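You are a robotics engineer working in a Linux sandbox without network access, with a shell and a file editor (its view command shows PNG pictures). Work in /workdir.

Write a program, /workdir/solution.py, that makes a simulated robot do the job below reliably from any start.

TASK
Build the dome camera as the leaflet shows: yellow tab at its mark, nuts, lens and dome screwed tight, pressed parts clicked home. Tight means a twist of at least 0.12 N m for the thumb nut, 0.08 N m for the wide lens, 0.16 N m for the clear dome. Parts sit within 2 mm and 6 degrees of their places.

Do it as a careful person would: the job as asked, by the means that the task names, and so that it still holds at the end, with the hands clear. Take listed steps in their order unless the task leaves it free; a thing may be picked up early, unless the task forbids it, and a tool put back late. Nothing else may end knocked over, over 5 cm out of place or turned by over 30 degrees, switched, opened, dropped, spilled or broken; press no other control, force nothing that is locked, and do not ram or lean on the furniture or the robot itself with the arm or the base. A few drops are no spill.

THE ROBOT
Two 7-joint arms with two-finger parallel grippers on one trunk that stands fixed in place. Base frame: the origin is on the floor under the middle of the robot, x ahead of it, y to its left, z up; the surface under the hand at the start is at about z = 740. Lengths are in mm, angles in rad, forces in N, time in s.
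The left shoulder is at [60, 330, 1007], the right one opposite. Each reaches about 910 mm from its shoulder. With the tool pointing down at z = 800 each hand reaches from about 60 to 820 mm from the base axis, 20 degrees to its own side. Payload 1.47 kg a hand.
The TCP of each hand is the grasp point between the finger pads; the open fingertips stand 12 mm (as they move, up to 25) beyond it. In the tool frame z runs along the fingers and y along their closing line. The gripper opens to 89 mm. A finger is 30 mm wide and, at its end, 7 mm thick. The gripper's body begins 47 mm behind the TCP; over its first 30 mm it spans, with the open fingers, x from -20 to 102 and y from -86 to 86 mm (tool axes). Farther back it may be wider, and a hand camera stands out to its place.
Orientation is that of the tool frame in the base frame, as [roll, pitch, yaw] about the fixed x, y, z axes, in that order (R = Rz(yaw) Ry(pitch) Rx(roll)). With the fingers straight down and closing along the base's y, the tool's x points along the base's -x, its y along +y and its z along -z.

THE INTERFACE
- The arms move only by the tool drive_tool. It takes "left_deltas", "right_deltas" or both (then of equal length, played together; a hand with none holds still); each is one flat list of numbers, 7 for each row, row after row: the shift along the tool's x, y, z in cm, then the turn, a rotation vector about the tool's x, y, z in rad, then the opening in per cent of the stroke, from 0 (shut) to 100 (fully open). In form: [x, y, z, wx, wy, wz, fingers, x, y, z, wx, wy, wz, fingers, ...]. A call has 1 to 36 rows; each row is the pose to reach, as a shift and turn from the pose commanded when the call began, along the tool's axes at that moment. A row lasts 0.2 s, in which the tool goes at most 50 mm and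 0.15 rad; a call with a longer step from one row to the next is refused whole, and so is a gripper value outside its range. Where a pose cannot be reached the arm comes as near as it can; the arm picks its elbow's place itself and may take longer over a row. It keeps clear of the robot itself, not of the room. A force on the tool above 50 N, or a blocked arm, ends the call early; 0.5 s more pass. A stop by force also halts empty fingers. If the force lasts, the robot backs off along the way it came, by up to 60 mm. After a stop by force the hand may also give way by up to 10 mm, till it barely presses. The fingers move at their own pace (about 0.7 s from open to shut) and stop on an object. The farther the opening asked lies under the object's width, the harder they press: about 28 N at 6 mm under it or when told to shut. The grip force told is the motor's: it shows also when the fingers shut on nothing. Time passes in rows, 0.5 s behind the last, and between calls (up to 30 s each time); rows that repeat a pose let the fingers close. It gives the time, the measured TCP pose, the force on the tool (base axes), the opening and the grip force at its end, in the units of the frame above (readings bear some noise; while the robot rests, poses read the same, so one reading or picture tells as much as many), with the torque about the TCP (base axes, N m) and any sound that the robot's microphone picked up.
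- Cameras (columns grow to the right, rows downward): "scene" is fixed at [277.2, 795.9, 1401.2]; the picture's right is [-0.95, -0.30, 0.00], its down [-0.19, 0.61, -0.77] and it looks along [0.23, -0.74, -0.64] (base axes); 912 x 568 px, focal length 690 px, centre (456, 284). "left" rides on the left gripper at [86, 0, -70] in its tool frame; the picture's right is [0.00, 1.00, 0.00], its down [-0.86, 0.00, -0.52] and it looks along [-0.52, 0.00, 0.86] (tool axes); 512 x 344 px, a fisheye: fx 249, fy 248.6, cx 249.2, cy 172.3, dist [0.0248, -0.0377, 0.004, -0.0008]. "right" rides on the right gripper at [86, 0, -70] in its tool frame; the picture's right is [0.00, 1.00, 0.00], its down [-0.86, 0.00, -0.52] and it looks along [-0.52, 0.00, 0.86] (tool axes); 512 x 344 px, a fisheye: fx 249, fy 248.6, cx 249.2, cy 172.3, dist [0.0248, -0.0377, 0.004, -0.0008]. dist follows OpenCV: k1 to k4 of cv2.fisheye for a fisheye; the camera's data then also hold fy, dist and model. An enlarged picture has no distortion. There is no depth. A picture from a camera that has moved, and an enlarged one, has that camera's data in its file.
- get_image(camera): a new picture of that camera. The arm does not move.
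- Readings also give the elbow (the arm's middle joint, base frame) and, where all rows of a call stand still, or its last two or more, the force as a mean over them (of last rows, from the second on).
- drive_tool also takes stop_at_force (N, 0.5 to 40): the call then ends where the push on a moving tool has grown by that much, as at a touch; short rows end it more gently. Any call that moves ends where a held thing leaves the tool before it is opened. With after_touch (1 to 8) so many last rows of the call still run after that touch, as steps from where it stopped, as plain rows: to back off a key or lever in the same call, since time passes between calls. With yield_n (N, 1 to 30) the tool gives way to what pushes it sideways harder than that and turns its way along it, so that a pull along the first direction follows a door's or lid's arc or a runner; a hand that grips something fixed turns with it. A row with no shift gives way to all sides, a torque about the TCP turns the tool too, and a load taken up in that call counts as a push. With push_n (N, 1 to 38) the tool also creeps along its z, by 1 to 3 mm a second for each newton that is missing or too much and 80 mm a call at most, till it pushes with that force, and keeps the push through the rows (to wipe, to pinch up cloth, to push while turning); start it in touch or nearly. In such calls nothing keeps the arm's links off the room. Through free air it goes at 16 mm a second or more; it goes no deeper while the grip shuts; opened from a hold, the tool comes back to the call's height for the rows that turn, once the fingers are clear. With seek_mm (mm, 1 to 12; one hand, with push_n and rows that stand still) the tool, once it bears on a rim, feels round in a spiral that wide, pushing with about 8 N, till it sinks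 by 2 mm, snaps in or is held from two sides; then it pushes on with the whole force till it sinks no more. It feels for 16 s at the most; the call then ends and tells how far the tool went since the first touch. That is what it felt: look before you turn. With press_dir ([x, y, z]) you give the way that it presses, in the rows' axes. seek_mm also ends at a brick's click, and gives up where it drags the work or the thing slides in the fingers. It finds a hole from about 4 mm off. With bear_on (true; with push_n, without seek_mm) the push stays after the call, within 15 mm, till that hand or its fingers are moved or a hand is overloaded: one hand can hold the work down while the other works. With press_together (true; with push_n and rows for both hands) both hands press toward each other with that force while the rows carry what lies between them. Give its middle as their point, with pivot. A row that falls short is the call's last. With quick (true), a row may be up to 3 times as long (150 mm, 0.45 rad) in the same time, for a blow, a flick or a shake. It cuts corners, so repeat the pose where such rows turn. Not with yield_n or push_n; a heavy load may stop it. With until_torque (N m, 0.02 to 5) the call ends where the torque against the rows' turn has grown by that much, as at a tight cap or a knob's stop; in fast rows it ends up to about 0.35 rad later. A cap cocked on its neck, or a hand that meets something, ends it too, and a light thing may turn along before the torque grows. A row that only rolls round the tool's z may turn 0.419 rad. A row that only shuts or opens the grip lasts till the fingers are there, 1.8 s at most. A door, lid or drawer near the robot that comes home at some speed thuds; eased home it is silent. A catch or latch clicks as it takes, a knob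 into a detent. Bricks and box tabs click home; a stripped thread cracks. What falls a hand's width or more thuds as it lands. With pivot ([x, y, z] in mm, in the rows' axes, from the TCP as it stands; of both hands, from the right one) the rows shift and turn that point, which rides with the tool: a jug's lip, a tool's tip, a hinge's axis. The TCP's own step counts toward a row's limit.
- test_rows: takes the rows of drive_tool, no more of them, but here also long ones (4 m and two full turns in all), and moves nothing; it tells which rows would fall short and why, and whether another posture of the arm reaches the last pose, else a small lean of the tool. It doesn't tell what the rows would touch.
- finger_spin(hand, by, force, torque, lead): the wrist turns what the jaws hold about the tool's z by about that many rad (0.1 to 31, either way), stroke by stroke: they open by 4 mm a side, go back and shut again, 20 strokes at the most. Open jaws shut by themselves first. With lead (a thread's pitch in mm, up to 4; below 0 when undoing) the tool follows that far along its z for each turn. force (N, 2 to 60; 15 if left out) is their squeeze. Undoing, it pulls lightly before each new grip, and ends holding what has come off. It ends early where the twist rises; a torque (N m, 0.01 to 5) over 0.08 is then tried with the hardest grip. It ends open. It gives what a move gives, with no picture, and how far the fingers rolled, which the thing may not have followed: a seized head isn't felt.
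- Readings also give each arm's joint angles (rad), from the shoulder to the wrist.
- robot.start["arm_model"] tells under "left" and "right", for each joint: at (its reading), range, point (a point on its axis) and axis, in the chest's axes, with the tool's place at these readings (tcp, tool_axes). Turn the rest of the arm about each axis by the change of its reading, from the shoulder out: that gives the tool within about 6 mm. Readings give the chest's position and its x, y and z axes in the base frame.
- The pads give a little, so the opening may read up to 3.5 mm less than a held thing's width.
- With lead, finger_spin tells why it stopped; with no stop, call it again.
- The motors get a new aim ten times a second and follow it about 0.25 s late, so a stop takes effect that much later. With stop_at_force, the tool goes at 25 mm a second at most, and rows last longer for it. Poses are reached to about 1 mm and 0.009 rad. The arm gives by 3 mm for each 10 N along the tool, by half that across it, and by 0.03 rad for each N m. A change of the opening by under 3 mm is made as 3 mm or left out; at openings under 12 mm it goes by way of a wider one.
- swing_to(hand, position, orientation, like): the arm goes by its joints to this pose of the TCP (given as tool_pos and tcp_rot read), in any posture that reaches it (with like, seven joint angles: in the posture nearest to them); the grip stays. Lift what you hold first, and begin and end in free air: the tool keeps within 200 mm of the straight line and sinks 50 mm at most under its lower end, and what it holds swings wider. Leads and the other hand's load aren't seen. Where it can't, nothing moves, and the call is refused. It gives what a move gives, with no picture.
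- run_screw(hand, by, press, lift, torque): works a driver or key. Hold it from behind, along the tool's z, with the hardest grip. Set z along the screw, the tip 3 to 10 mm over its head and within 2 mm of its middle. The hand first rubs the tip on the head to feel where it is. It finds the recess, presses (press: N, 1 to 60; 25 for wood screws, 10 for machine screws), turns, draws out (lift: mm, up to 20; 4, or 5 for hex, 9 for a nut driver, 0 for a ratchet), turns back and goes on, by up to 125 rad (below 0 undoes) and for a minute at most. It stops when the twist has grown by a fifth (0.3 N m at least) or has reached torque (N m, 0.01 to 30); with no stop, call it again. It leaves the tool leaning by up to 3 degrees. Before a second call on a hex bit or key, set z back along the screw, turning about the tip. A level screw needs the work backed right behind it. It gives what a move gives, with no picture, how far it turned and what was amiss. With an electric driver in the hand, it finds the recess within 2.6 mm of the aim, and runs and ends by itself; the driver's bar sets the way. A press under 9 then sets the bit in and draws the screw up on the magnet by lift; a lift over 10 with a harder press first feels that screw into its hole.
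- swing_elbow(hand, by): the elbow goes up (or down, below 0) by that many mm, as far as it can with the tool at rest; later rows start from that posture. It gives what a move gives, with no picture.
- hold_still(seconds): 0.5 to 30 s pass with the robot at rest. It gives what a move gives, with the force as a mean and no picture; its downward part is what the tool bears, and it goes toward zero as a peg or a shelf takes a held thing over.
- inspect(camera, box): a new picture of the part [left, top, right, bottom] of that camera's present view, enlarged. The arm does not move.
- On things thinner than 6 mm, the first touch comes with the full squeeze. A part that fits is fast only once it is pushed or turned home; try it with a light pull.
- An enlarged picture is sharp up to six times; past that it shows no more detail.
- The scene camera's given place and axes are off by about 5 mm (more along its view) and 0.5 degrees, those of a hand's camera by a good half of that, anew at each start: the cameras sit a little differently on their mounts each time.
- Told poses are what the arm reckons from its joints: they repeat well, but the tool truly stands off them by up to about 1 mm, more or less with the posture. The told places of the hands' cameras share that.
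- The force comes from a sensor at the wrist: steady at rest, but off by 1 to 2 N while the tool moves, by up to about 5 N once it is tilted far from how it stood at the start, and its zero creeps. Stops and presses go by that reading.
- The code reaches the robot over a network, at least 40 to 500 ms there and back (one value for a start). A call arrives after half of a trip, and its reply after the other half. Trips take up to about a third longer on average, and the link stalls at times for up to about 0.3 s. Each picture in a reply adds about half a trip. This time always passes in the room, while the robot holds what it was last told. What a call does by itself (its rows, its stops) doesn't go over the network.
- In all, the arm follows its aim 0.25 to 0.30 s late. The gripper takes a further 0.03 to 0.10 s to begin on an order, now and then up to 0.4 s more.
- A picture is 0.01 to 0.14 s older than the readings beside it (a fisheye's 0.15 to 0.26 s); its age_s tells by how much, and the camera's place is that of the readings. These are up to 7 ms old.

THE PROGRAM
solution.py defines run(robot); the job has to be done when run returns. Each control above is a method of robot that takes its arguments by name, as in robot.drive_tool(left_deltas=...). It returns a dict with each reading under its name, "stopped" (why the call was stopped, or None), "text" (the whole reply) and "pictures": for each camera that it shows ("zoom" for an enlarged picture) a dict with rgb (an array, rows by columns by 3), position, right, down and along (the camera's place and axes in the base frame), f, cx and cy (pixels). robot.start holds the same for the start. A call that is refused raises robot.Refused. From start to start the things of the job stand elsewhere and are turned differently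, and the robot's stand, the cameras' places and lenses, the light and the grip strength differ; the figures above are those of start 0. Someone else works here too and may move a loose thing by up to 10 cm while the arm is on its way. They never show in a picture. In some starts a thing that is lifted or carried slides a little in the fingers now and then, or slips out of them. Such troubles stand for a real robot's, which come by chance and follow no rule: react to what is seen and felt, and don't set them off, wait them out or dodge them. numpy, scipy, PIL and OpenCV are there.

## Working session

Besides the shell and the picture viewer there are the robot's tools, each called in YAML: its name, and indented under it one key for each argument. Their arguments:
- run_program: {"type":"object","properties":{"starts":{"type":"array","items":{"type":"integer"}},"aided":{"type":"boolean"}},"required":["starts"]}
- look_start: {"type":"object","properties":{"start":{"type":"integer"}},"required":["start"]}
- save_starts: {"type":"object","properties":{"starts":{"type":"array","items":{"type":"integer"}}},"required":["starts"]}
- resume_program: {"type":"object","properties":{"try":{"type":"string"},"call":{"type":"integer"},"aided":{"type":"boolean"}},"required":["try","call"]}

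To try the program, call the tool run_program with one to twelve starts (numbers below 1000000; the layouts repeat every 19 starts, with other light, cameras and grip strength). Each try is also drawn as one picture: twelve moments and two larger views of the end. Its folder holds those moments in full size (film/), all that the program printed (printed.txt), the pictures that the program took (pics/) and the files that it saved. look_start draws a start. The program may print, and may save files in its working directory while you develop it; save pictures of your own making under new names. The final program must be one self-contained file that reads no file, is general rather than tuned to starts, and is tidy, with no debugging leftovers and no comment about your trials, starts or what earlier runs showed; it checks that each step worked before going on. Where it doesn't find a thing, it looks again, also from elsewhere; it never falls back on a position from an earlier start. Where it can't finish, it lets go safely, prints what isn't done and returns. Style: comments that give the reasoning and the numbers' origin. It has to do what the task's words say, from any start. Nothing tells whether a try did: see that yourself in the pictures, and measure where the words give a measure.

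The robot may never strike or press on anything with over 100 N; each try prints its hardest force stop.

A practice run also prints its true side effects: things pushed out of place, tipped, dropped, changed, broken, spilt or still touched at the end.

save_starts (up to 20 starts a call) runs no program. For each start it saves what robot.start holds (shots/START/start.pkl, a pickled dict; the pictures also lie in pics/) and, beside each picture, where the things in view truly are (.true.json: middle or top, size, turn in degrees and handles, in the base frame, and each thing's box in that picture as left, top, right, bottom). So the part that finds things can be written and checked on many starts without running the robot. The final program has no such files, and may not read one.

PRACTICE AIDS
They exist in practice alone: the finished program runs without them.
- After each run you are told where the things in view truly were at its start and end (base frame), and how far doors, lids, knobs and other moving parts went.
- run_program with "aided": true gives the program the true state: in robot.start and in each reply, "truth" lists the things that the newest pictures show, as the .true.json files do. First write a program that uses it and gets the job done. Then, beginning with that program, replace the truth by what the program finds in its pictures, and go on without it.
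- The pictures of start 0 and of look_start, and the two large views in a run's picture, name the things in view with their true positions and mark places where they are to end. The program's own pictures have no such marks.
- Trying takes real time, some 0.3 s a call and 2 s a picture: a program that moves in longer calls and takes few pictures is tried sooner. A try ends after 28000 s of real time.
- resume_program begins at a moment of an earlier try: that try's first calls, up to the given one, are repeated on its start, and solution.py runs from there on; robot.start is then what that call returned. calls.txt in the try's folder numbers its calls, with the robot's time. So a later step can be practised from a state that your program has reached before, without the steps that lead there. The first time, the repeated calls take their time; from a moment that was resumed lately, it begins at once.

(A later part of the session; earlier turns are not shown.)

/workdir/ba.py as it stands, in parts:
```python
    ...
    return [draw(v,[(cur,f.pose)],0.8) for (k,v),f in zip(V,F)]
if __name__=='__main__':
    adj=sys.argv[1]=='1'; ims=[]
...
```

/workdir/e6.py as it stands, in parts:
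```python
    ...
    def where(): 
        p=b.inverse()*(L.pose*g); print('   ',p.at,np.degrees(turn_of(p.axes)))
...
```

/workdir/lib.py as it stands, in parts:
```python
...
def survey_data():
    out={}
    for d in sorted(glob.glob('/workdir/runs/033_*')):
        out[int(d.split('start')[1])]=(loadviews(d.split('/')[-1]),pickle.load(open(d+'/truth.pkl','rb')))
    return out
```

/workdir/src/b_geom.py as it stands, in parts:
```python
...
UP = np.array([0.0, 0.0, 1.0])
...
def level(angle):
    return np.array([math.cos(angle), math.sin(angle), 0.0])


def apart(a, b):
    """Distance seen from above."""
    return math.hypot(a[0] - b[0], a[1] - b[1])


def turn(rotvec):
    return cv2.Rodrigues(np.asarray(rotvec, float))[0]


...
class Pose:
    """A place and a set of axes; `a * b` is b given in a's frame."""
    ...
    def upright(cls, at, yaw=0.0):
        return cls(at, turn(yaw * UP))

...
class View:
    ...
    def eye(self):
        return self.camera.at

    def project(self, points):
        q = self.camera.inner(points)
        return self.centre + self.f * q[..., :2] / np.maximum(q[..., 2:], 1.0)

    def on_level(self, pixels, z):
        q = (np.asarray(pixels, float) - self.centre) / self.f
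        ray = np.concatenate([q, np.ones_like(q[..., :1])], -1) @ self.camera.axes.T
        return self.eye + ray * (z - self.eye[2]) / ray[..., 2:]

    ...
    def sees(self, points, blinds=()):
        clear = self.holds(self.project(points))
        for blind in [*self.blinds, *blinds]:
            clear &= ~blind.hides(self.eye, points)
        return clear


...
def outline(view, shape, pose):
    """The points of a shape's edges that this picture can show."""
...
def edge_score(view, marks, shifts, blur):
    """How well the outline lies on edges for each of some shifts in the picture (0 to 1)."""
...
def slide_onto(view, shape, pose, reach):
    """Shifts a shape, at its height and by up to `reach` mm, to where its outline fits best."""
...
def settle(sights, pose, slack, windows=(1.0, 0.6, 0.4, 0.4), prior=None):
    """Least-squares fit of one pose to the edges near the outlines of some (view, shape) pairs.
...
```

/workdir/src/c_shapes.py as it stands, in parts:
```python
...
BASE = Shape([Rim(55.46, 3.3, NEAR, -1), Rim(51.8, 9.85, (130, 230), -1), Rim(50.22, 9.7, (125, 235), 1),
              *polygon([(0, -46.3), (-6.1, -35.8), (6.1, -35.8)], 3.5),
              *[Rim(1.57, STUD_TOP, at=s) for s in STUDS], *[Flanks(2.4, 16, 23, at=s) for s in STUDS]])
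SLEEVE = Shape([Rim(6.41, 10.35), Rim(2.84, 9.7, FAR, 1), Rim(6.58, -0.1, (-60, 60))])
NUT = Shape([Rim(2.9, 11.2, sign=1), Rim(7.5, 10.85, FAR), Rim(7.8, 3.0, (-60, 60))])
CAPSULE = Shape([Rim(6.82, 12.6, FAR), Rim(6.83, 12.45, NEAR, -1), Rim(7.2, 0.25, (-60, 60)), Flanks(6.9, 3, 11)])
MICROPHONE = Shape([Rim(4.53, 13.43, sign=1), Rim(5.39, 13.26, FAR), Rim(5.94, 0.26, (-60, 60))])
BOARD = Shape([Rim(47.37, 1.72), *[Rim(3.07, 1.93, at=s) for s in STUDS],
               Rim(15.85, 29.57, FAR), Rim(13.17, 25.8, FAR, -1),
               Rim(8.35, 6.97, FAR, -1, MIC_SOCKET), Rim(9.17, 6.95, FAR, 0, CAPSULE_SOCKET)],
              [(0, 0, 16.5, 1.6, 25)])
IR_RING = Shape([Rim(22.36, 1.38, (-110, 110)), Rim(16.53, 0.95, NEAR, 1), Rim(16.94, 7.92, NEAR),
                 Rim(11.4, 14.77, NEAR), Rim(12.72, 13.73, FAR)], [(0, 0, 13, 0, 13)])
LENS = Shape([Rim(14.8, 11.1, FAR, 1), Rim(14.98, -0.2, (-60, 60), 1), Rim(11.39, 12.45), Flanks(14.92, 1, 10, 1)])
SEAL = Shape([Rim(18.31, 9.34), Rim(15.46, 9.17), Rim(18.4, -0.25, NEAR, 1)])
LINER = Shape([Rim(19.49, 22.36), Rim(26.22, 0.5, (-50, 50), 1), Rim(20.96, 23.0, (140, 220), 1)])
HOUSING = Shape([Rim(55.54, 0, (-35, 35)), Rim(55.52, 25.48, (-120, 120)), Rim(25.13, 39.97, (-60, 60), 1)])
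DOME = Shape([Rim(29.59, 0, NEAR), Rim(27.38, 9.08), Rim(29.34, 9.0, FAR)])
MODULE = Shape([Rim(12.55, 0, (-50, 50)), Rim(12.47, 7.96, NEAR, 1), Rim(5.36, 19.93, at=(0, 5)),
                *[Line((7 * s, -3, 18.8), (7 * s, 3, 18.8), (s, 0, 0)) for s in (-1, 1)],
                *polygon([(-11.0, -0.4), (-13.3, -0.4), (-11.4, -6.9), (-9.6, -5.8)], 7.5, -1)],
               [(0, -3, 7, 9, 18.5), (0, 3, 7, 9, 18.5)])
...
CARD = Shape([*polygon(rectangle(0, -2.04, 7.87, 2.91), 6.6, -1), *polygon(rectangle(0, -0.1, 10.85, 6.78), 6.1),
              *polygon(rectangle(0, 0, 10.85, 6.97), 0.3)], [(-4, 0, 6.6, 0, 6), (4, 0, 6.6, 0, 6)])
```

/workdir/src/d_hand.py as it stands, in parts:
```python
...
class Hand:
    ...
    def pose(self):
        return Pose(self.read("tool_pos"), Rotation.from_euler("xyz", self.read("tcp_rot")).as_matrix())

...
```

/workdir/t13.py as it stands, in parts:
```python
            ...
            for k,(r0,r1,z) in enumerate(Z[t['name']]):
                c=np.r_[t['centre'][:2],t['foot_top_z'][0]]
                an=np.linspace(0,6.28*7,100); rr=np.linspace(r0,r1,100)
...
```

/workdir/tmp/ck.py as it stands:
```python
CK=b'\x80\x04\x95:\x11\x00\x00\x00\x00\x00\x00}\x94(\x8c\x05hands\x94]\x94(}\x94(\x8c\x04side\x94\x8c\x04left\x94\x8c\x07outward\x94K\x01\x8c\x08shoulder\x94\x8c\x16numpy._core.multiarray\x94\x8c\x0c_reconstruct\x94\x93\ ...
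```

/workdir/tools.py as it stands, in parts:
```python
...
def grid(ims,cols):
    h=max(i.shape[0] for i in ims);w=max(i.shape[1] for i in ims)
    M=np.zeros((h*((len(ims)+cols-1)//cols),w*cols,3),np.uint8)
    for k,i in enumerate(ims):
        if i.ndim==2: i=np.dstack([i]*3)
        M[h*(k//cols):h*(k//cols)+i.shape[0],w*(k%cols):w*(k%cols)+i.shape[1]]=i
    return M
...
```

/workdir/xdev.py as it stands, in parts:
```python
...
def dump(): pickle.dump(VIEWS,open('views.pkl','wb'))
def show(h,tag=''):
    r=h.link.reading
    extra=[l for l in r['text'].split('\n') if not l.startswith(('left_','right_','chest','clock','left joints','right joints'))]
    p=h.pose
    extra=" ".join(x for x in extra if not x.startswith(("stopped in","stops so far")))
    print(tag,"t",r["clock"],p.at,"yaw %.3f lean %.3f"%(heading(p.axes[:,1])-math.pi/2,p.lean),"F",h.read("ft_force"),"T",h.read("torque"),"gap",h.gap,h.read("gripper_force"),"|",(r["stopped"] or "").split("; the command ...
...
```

View /workdir/tmp/m.png

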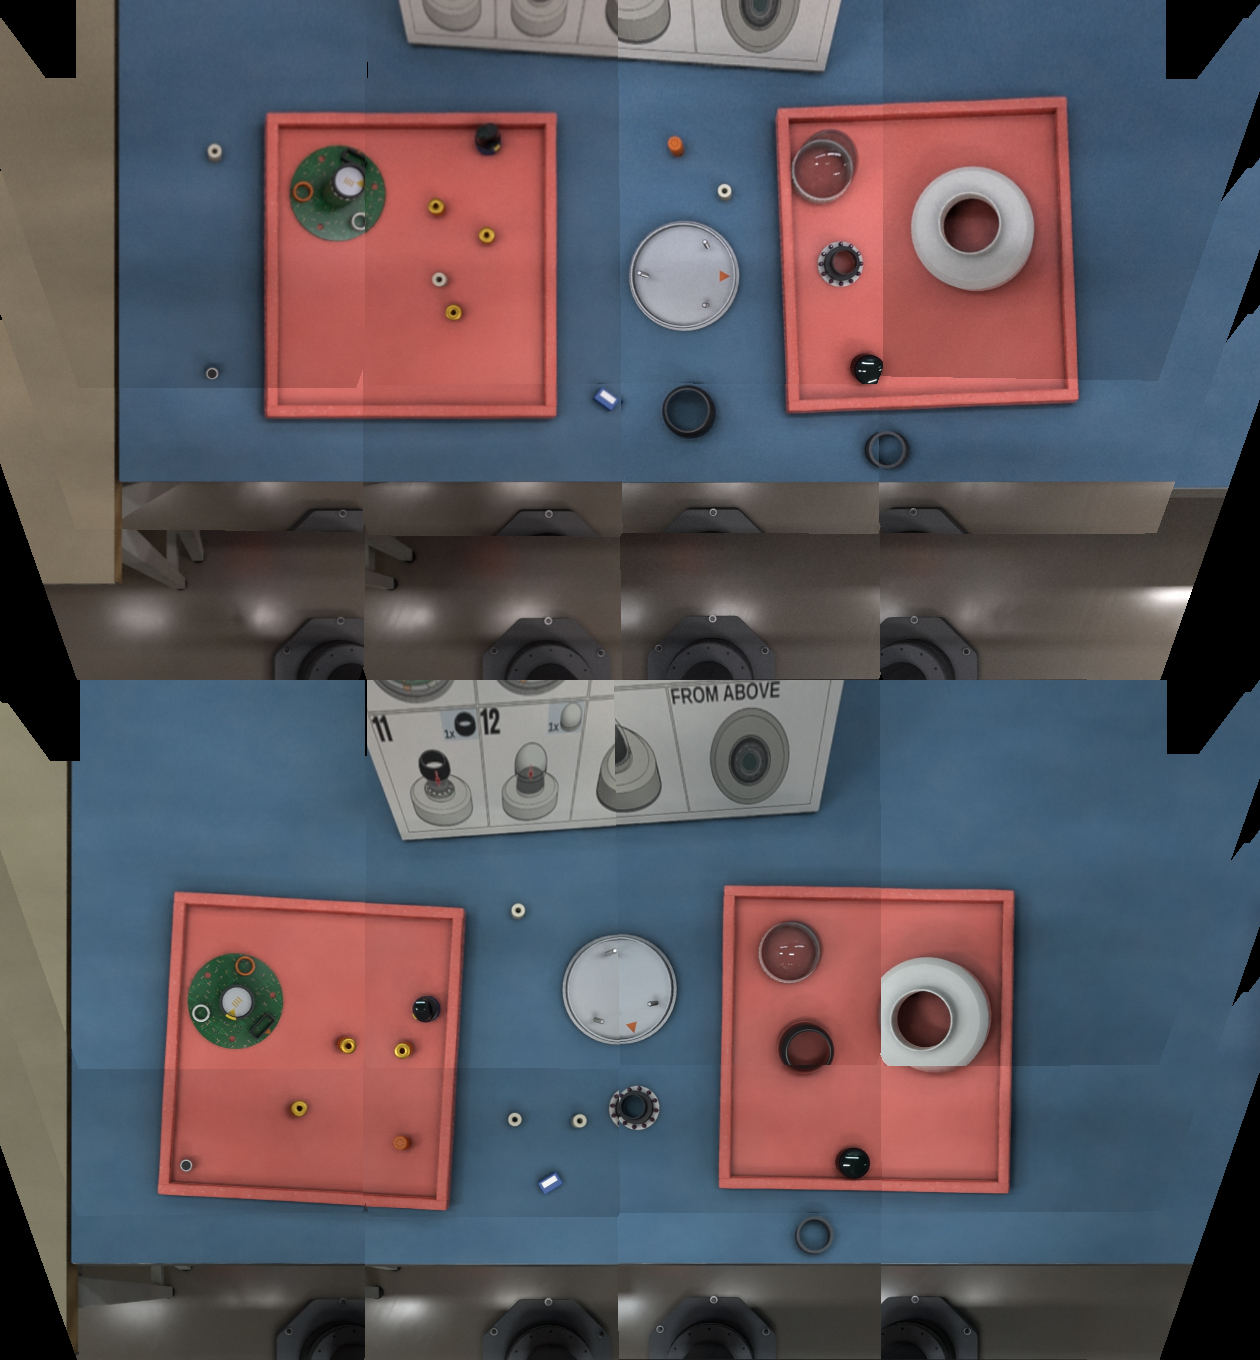

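```bash
cd /workdir; cat > t15.py <<'EOF'
from lib import *
import time
TABLE_Z,TRAY_Z=740.0,748.0
class Paint(namedtuple("Paint","tint spread")):
    def likeness(self,tints):
        return 1/(1+(((tints-np.float32(self.tint))/np.float32(self.spread))**2).sum(-1)**2)
RED=Paint((0.59,-0.06,4.92),(0.22,0.2,1.2)); BLUE=Paint((-0.28,0.2,4.68),(0.14,0.13,0.9))
WHITE=Paint((-0.01,0,5.25),(0.16,0.16,0.45)); GREY=Paint((0,0.04,4.65),(0.22,0.14,0.5)); DARK=Paint((-0.02,0.03,3.95),(0.3,0.16,0.55))
GOLD=Paint((0.21,-0.8,4.85),(0.2,0.4,0.7)); ORANGE=Paint((0.57,-0.5,4.85),(0.22,0.22,0.6)); GREEN=Paint((-0.26,-0.16,4.5),(0.24,0.2,0.8)); CARD_BLUE=Paint((-0.32,0.48,4.8),(0.25,0.2,0.6))
def tints_of(rgb):
    logs=np.log(cv2.GaussianBlur(rgb,(0,0),0.7).astype(np.float32)+12)
    tints=np.stack([logs[...,0]-logs[...,1],logs[...,2]-logs[...,1],logs.mean(-1)],-1)
    small=tints[::4,::4]
    red=(small[...,0]>0.35)&(abs(small[...,1])<0.25); blue=(small[...,0]<-0.12)&(small[...,1]>0.08)
    weight=(red|blue).astype(np.float32)[...,None]
    cast=(small-np.where(red[...,None],RED.tint,BLUE.tint)).astype(np.float32)*weight
    cast=cv2.GaussianBlur(cast,(0,0),12)/(cv2.GaussianBlur(weight,(0,0),12)[...,None]+1e-3)
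    return tints-cv2.resize(cast,tints.shape[1::-1])
GROUND=(RED,BLUE)
K={
'camera base':(BASE,56,10,[(0,46,3.5,[WHITE]),(52,55,4,[WHITE,GREY])]),
'housing':(HOUSING,55.5,41,[(31,53,28,[WHITE]),(0,15,41,[RED,BLUE,DARK])]),
'round board':(BOARD,47.4,4,[(24,45,1.7,[GREEN]),(0,11,26,[WHITE])]),
'dome':(DOME,29.6,30,[(27.5,29.5,7,[GREY,DARK])]),
'dome liner':(LINER,26.5,24,[(20.5,24,20,[DARK])]),
'infrared ring':(IR_RING,22.4,10,[(12,15.5,9,[DARK]),(18,21.8,1.5,[GREY,WHITE])]),
'light seal':(SEAL,18.4,10,[(15.8,18,9.4,[GREY,DARK]),(0,10,5,GROUND)]),
'wide lens':(LENS,15,13,[(0,14,11,[DARK])]),
'night module':(MODULE,12.5,16,[(0,11,9,[DARK])]),
'radio card':(CARD,12,6.6,[(0,2.5,6.5,[WHITE,CARD_BLUE]),(0,8,6.5,[WHITE,CARD_BLUE]),(3,8,6.5,[CARD_BLUE],0.3)]),
'thumb nut':(NUT,7.6,12,[(4,6.8,11.5,[GOLD])]),
'drying capsule':(CAPSULE,7,13,[(0,6,12.6,[ORANGE])]),
'spacer sleeve':(SLEEVE,6.5,10.5,[(3.7,5.6,10.4,[WHITE]),(0,1.6,9,[DARK,GREY,*GROUND])]),
'microphone':(MICROPHONE,5.9,13.5,[(0,3.2,13.4,[DARK,GREY]),(4.6,5.6,13.4,[WHITE,GREY])]),
}
HALF=190
def ring(a,b):
    n=math.ceil(b); r=np.hypot(*np.mgrid[-n:n+1,-n:n+1]); k=np.clip(np.minimum(r-a,b-r)+0.5,0,1) if a else np.clip(b-r+0.5,0,1)
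    return (k/k.sum()).astype(np.float32)
def spots(v,names):
    tints=tints_of(v.rgb)
    cells=np.stack([*np.mgrid[-HALF:HALF+1,-HALF:HALF+1],np.zeros((2*HALF+1,)*2)],-1)+(*v.eye[:2],744)
    seen=v.sees(cells).astype(np.float32)
    cache={}
    def share(a,b,z,paints,full=1):
        for p in paints:
            if p not in cache: cache[p]=p.likeness(tints)
        like=np.max([cache[p] for p in paints],0)
        corners=np.float32([(0,0),(2*HALF,0),(0,2*HALF),(2*HALF,2*HALF)])
        H=cv2.getPerspectiveTransform(corners,np.float32(v.project(np.c_[corners[:,::-1]-HALF+v.eye[:2],[744+z]*4])))
        flat=cv2.warpPerspective(like,H,seen.shape,flags=cv2.INTER_LINEAR|cv2.WARP_INVERSE_MAP)
        return np.minimum(cv2.filter2D(flat*seen,-1,ring(a,b),borderType=cv2.BORDER_CONSTANT)/full,1)
    out=[]
    for name in names:
        shape,r,h,zones=K[name]
        score=np.prod([share(*z) for z in zones],0).clip(0)**(1/len(zones))*share(r+0.3*h+1,r+0.3*h+4,h/2,GROUND)
        for _ in range(4):
            i=np.unravel_index(score.argmax(),score.shape)
            if score[i]<0.25: break
            out.append((name,float(score[i]),cells[i])); cv2.circle(score,(int(i[1]),int(i[0])),int(1.8*r),0,-1)
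    return out,tints
def sweep(v,shape,p,span,step):
    c=[Pose(p.at,turn(a*UP)@p.axes) for a in np.arange(-span,span+1e-6,step)]
    return max(c,key=lambda q:edge_score(v,outline(v,shape,q),np.zeros((1,2)),1.0)[0])
if __name__=='__main__':
  D=survey_data(); R={}
  for s,(V,T) in D.items():
    t0=time.time(); C=[]
    for v in V:
        out,tints=spots(v,K)
        for name,sc,p in out:
            shape,r,h,_=K[name]
            ring_=p+np.array([level(a)*(r+0.3*h+3) for a in np.arange(0,6.28,0.2)])
            tt=cv2.remap(tints,v.project(ring_)[None].astype(np.float32),None,1)[0]
            z=748 if RED.likeness(tt).mean()>0.8 else 740
            tr=[t for t in T if t['name']==name and apart(t['centre'],p)<9]
            if tr: z=tr[0]['foot_top_z'][0]
            q=Pose(v.on_level(v.project(p+h/2*UP),z+h/2)-h/2*UP)
            if name in('radio card','night module','camera base','round board') and tr: q=Pose.upright(q.at,math.radians(tr[0]['yaw']))
            f=settle([(v,shape)],slide_onto(v,shape,q,3),(3,3,0.3,1e-3,1e-3,1e-3),(1.5,0.8))
            C.append((name,sc,f.support,f.pose.at,bool(tr)))
    R[s]=C
    print(s,len(C),'%.1fs'%(time.time()-t0))
  pickle.dump(R,open('tmp/cands.pkl','wb'))
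  for name in K:
    good=[];bad=[]
    for s,C in R.items():
        T=[t for t in D[s][1] if t['name']==name]
        c=[x for x in C if x[0]==name]
        if not T:
            best=max(c,key=lambda x:x[1]*x[2]) if c else None
            good.append((best[1],best[2]) if c else (0,0)); bad+=[(x[1],x[2]) for x in c if apart(x[3],best[3])>15]
            continue
        for t in T: good.append(max([(x[1],x[2]) for x in c if apart(x[3],t['centre'])<5]+[(0,0)],key=np.prod))
        bad+=[(x[1],x[2]) for x in c if not x[4]]
    good=np.array(sorted(good,key=np.prod)); bad=np.array(sorted(bad,key=np.prod)[::-1]+[(0,0)])
    print('%-15s'%name,'good',good[:3].round(2).tolist(),'med',np.median(good,0),'bad',len(bad),bad[:3].round(2).tolist())
EOF
python3 t15.py
```

```text
20 272 10.2s
21 276 9.8s
22 269 10.1s
29 253 10.1s
30 245 9.9s
31 215 9.3s
32 249 9.9s
33 255 10.0s
34 254 9.7s
35 236 11.7s
36 258 9.9s
37 271 10.5s
camera base     good [[0.9, 0.8], [0.82, 0.94], [0.92, 0.86]] med [0.92 0.93] bad 28 [[0.35, 0.46], [0.36, 0.4], [0.36, 0.36]]
housing         good [[0.62, 0.47], [0.71, 0.53], [0.85, 0.47]] med [0.86 0.53] bad 114 [[0.42, 0.34], [0.37, 0.32], [0.4, 0.29]]
round board     good [[0.0, 0.0], [0.61, 0.97], [0.71, 0.84]] med [0.74 0.87] bad 1 [[0, 0]]
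dome            good [[0.27, 0.45], [0.29, 0.48], [0.41, 0.58]] med [0.35 0.86] bad 142 [[0.41, 0.5], [0.32, 0.61], [0.39, 0.42]]
dome liner      good [[0.58, 0.54], [0.4, 0.82], [0.55, 0.6]] med [0.56 0.73] bad 33 [[0.29, 0.4], [0.29, 0.39], [0.33, 0.34]]
infrared ring   good [[0.78, 0.64], [0.84, 0.6], [0.74, 0.73]] med [0.81 0.77] bad 28 [[0.38, 0.65], [0.38, 0.65], [0.42, 0.52]]
light seal      good [[0.75, 0.85], [0.75, 0.86], [0.95, 0.74]] med [0.94 0.94] bad 538 [[0.73, 0.6], [0.75, 0.58], [0.65, 0.62]]
wide lens       good [[0.69, 0.72], [0.7, 0.75], [0.64, 0.9]] med [0.68 0.9 ] bad 160 [[0.62, 0.52], [0.58, 0.52], [0.52, 0.55]]
night module    good [[0.56, 0.54], [0.6, 0.58], [0.73, 0.58]] med [0.71 0.66] bad 242 [[0.65, 0.59], [0.66, 0.56], [0.62, 0.54]]
radio card      good [[0.91, 0.64], [0.89, 0.73], [0.83, 0.78]] med [0.89 0.82] bad 529 [[0.72, 0.4], [0.61, 0.42], [0.48, 0.52]]
thumb nut       good [[0.75, 0.73], [0.96, 0.63], [0.98, 0.64]] med [0.96 0.84] bad 1 [[0, 0]]
drying capsule  good [[0.8, 1.0], [0.92, 0.91], [0.98, 0.86]] med [0.96 0.95] bad 1 [[0, 0]]
spacer sleeve   good [[0.54, 0.82], [0.52, 0.85], [0.57, 0.81]] med [0.64 0.85] bad 375 [[0.78, 0.74], [0.77, 0.67], [0.85, 0.59]]
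microphone      good [[0.69, 0.55], [0.75, 0.62], [0.87, 0.55]] med [0.88 0.62] bad 440 [[0.62, 0.65], [0.72, 0.52], [0.71, 0.52]]
```

```bash
cd /workdir; cat > t16.py <<'EOF'
from t15 import *
D=survey_data(); R=pickle.load(open('tmp/cands.pkl','rb'))
ims=[]
for s,name in [(20,'dome'),(21,'dome'),(22,'dome'),(30,'dome'),(31,'dome'),(32,'dome'),(33,'dome'),(34,'dome'),(20,'night module'),(21,'night module'),(22,'wide lens'),(20,'wide lens'),(20,'microphone'),(29,'microphone'),(20,'dome liner'),(21,'housing')]:
    V,T=D[s]; c=max([x for x in R[s] if x[0]==name and (x[4] or name in('dome','housing'))],key=lambda x:x[1]*x[2])
    v=min([v for v in V if v.sees(c[3])],key=lambda v:apart(v.eye,c[3])); t=tints_of(v.rgb); g=np.maximum(RED.likeness(t),BLUE.likeness(t))
    u=v.project(c[3]+5*UP); n=int(K[name][1]*1.9+16)
    a=cv2.resize(cv2.getRectSubPix(v.rgb,(2*n,2*n),tuple(u)),(160,160)); b=cv2.resize(cv2.getRectSubPix((g*255).astype(np.uint8),(2*n,2*n),tuple(u)),(160,160))
    ims+= [a,np.dstack([b]*3)]
    if name=='dome':
        for r0,r1,z in ((0,20,9),(24,26,9),(27.6,29.2,8),(33,36,3)):
            an=np.linspace(0,44,200); rr=np.linspace(r0,r1,200); P=c[3]+np.stack([rr*np.cos(an),rr*np.sin(an),0*an+z],1)
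            print(np.median(cv2.remap(t,v.project(P)[None].astype(np.float32),None,1)[0],0),end=' ')
        print(c[1:4])
show(grid(ims,8))
for s,(V,T) in D.items():
    for t in T:
        if t['name']=='round board' and not [x for x in R[s] if x[0]=='round board']: print(s,t)
EOF
python3 t16.py
```

```text
[ 0.54 -0.04  4.7 ] [ 0.4  -0.03  4.5 ] [ 0.13 -0.02  4.96] [ 0.59 -0.06  4.83] (0.4846881330013275, 0.7717391304347826, array([ 686.23, -179.52,  748.23]))
[ 0.54 -0.04  4.81] [ 0.47 -0.04  4.5 ] [ 0.29 -0.03  4.92] [ 0.61 -0.06  4.94] (0.40898534655570984, 0.8586956521739131, array([ 544.29, -143.02,  747.91]))
[ 0.52 -0.04  4.47] [ 0.4  -0.03  4.49] [ 0.59 -0.05  4.82] [ 0.6  -0.06  4.98] (0.2680482566356659, 0.45108695652173914, array([ 565.32, -402.98,  747.75]))
[ 0.52 -0.04  4.77] [ 0.47 -0.04  4.44] [ 0.23 -0.02  4.95] [ 0.62 -0.06  4.93] (0.3160422146320343, 0.8913043478260869, array([ 601.9 , -100.99,  748.08]))
[-0.27  0.18  4.31] [-0.13  0.16  4.13] [-0.26  0.19  4.57] [-0.28  0.2   4.71] (0.40782031416893005, 0.5760869565217391, array([533.46, -91.82, 739.85]))
[ 0.52 -0.04  4.81] [ 0.54 -0.03  4.52] [ 0.19 -0.02  5.02] [ 0.58 -0.06  4.87] (0.35267937183380127, 0.9021739130434783, array([ 562.97, -219.23,  747.73]))
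[ 0.52 -0.03  4.8 ] [ 0.54 -0.03  4.48] [ 0.22 -0.02  5.  ] [ 0.59 -0.06  4.88] (0.32986366748809814, 0.9891304347826086, array([ 593.09, -195.66,  747.41]))
[ 0.53 -0.04  4.79] [ 0.47 -0.03  4.51] [ 0.15 -0.02  5.02] [ 0.59 -0.05  4.83] (0.4566585123538971, 0.8695652173913043, array([ 605.78, -274.93,  747.75]))
31 {'name': 'round board', 'centre': [767.0, 242.0, 763.0], 'size': [96.0, 96.0, 30.0], 'yaw': -157.0, 'tilt': 0, 'foot_top_z': [748.0, 778.0]}
```

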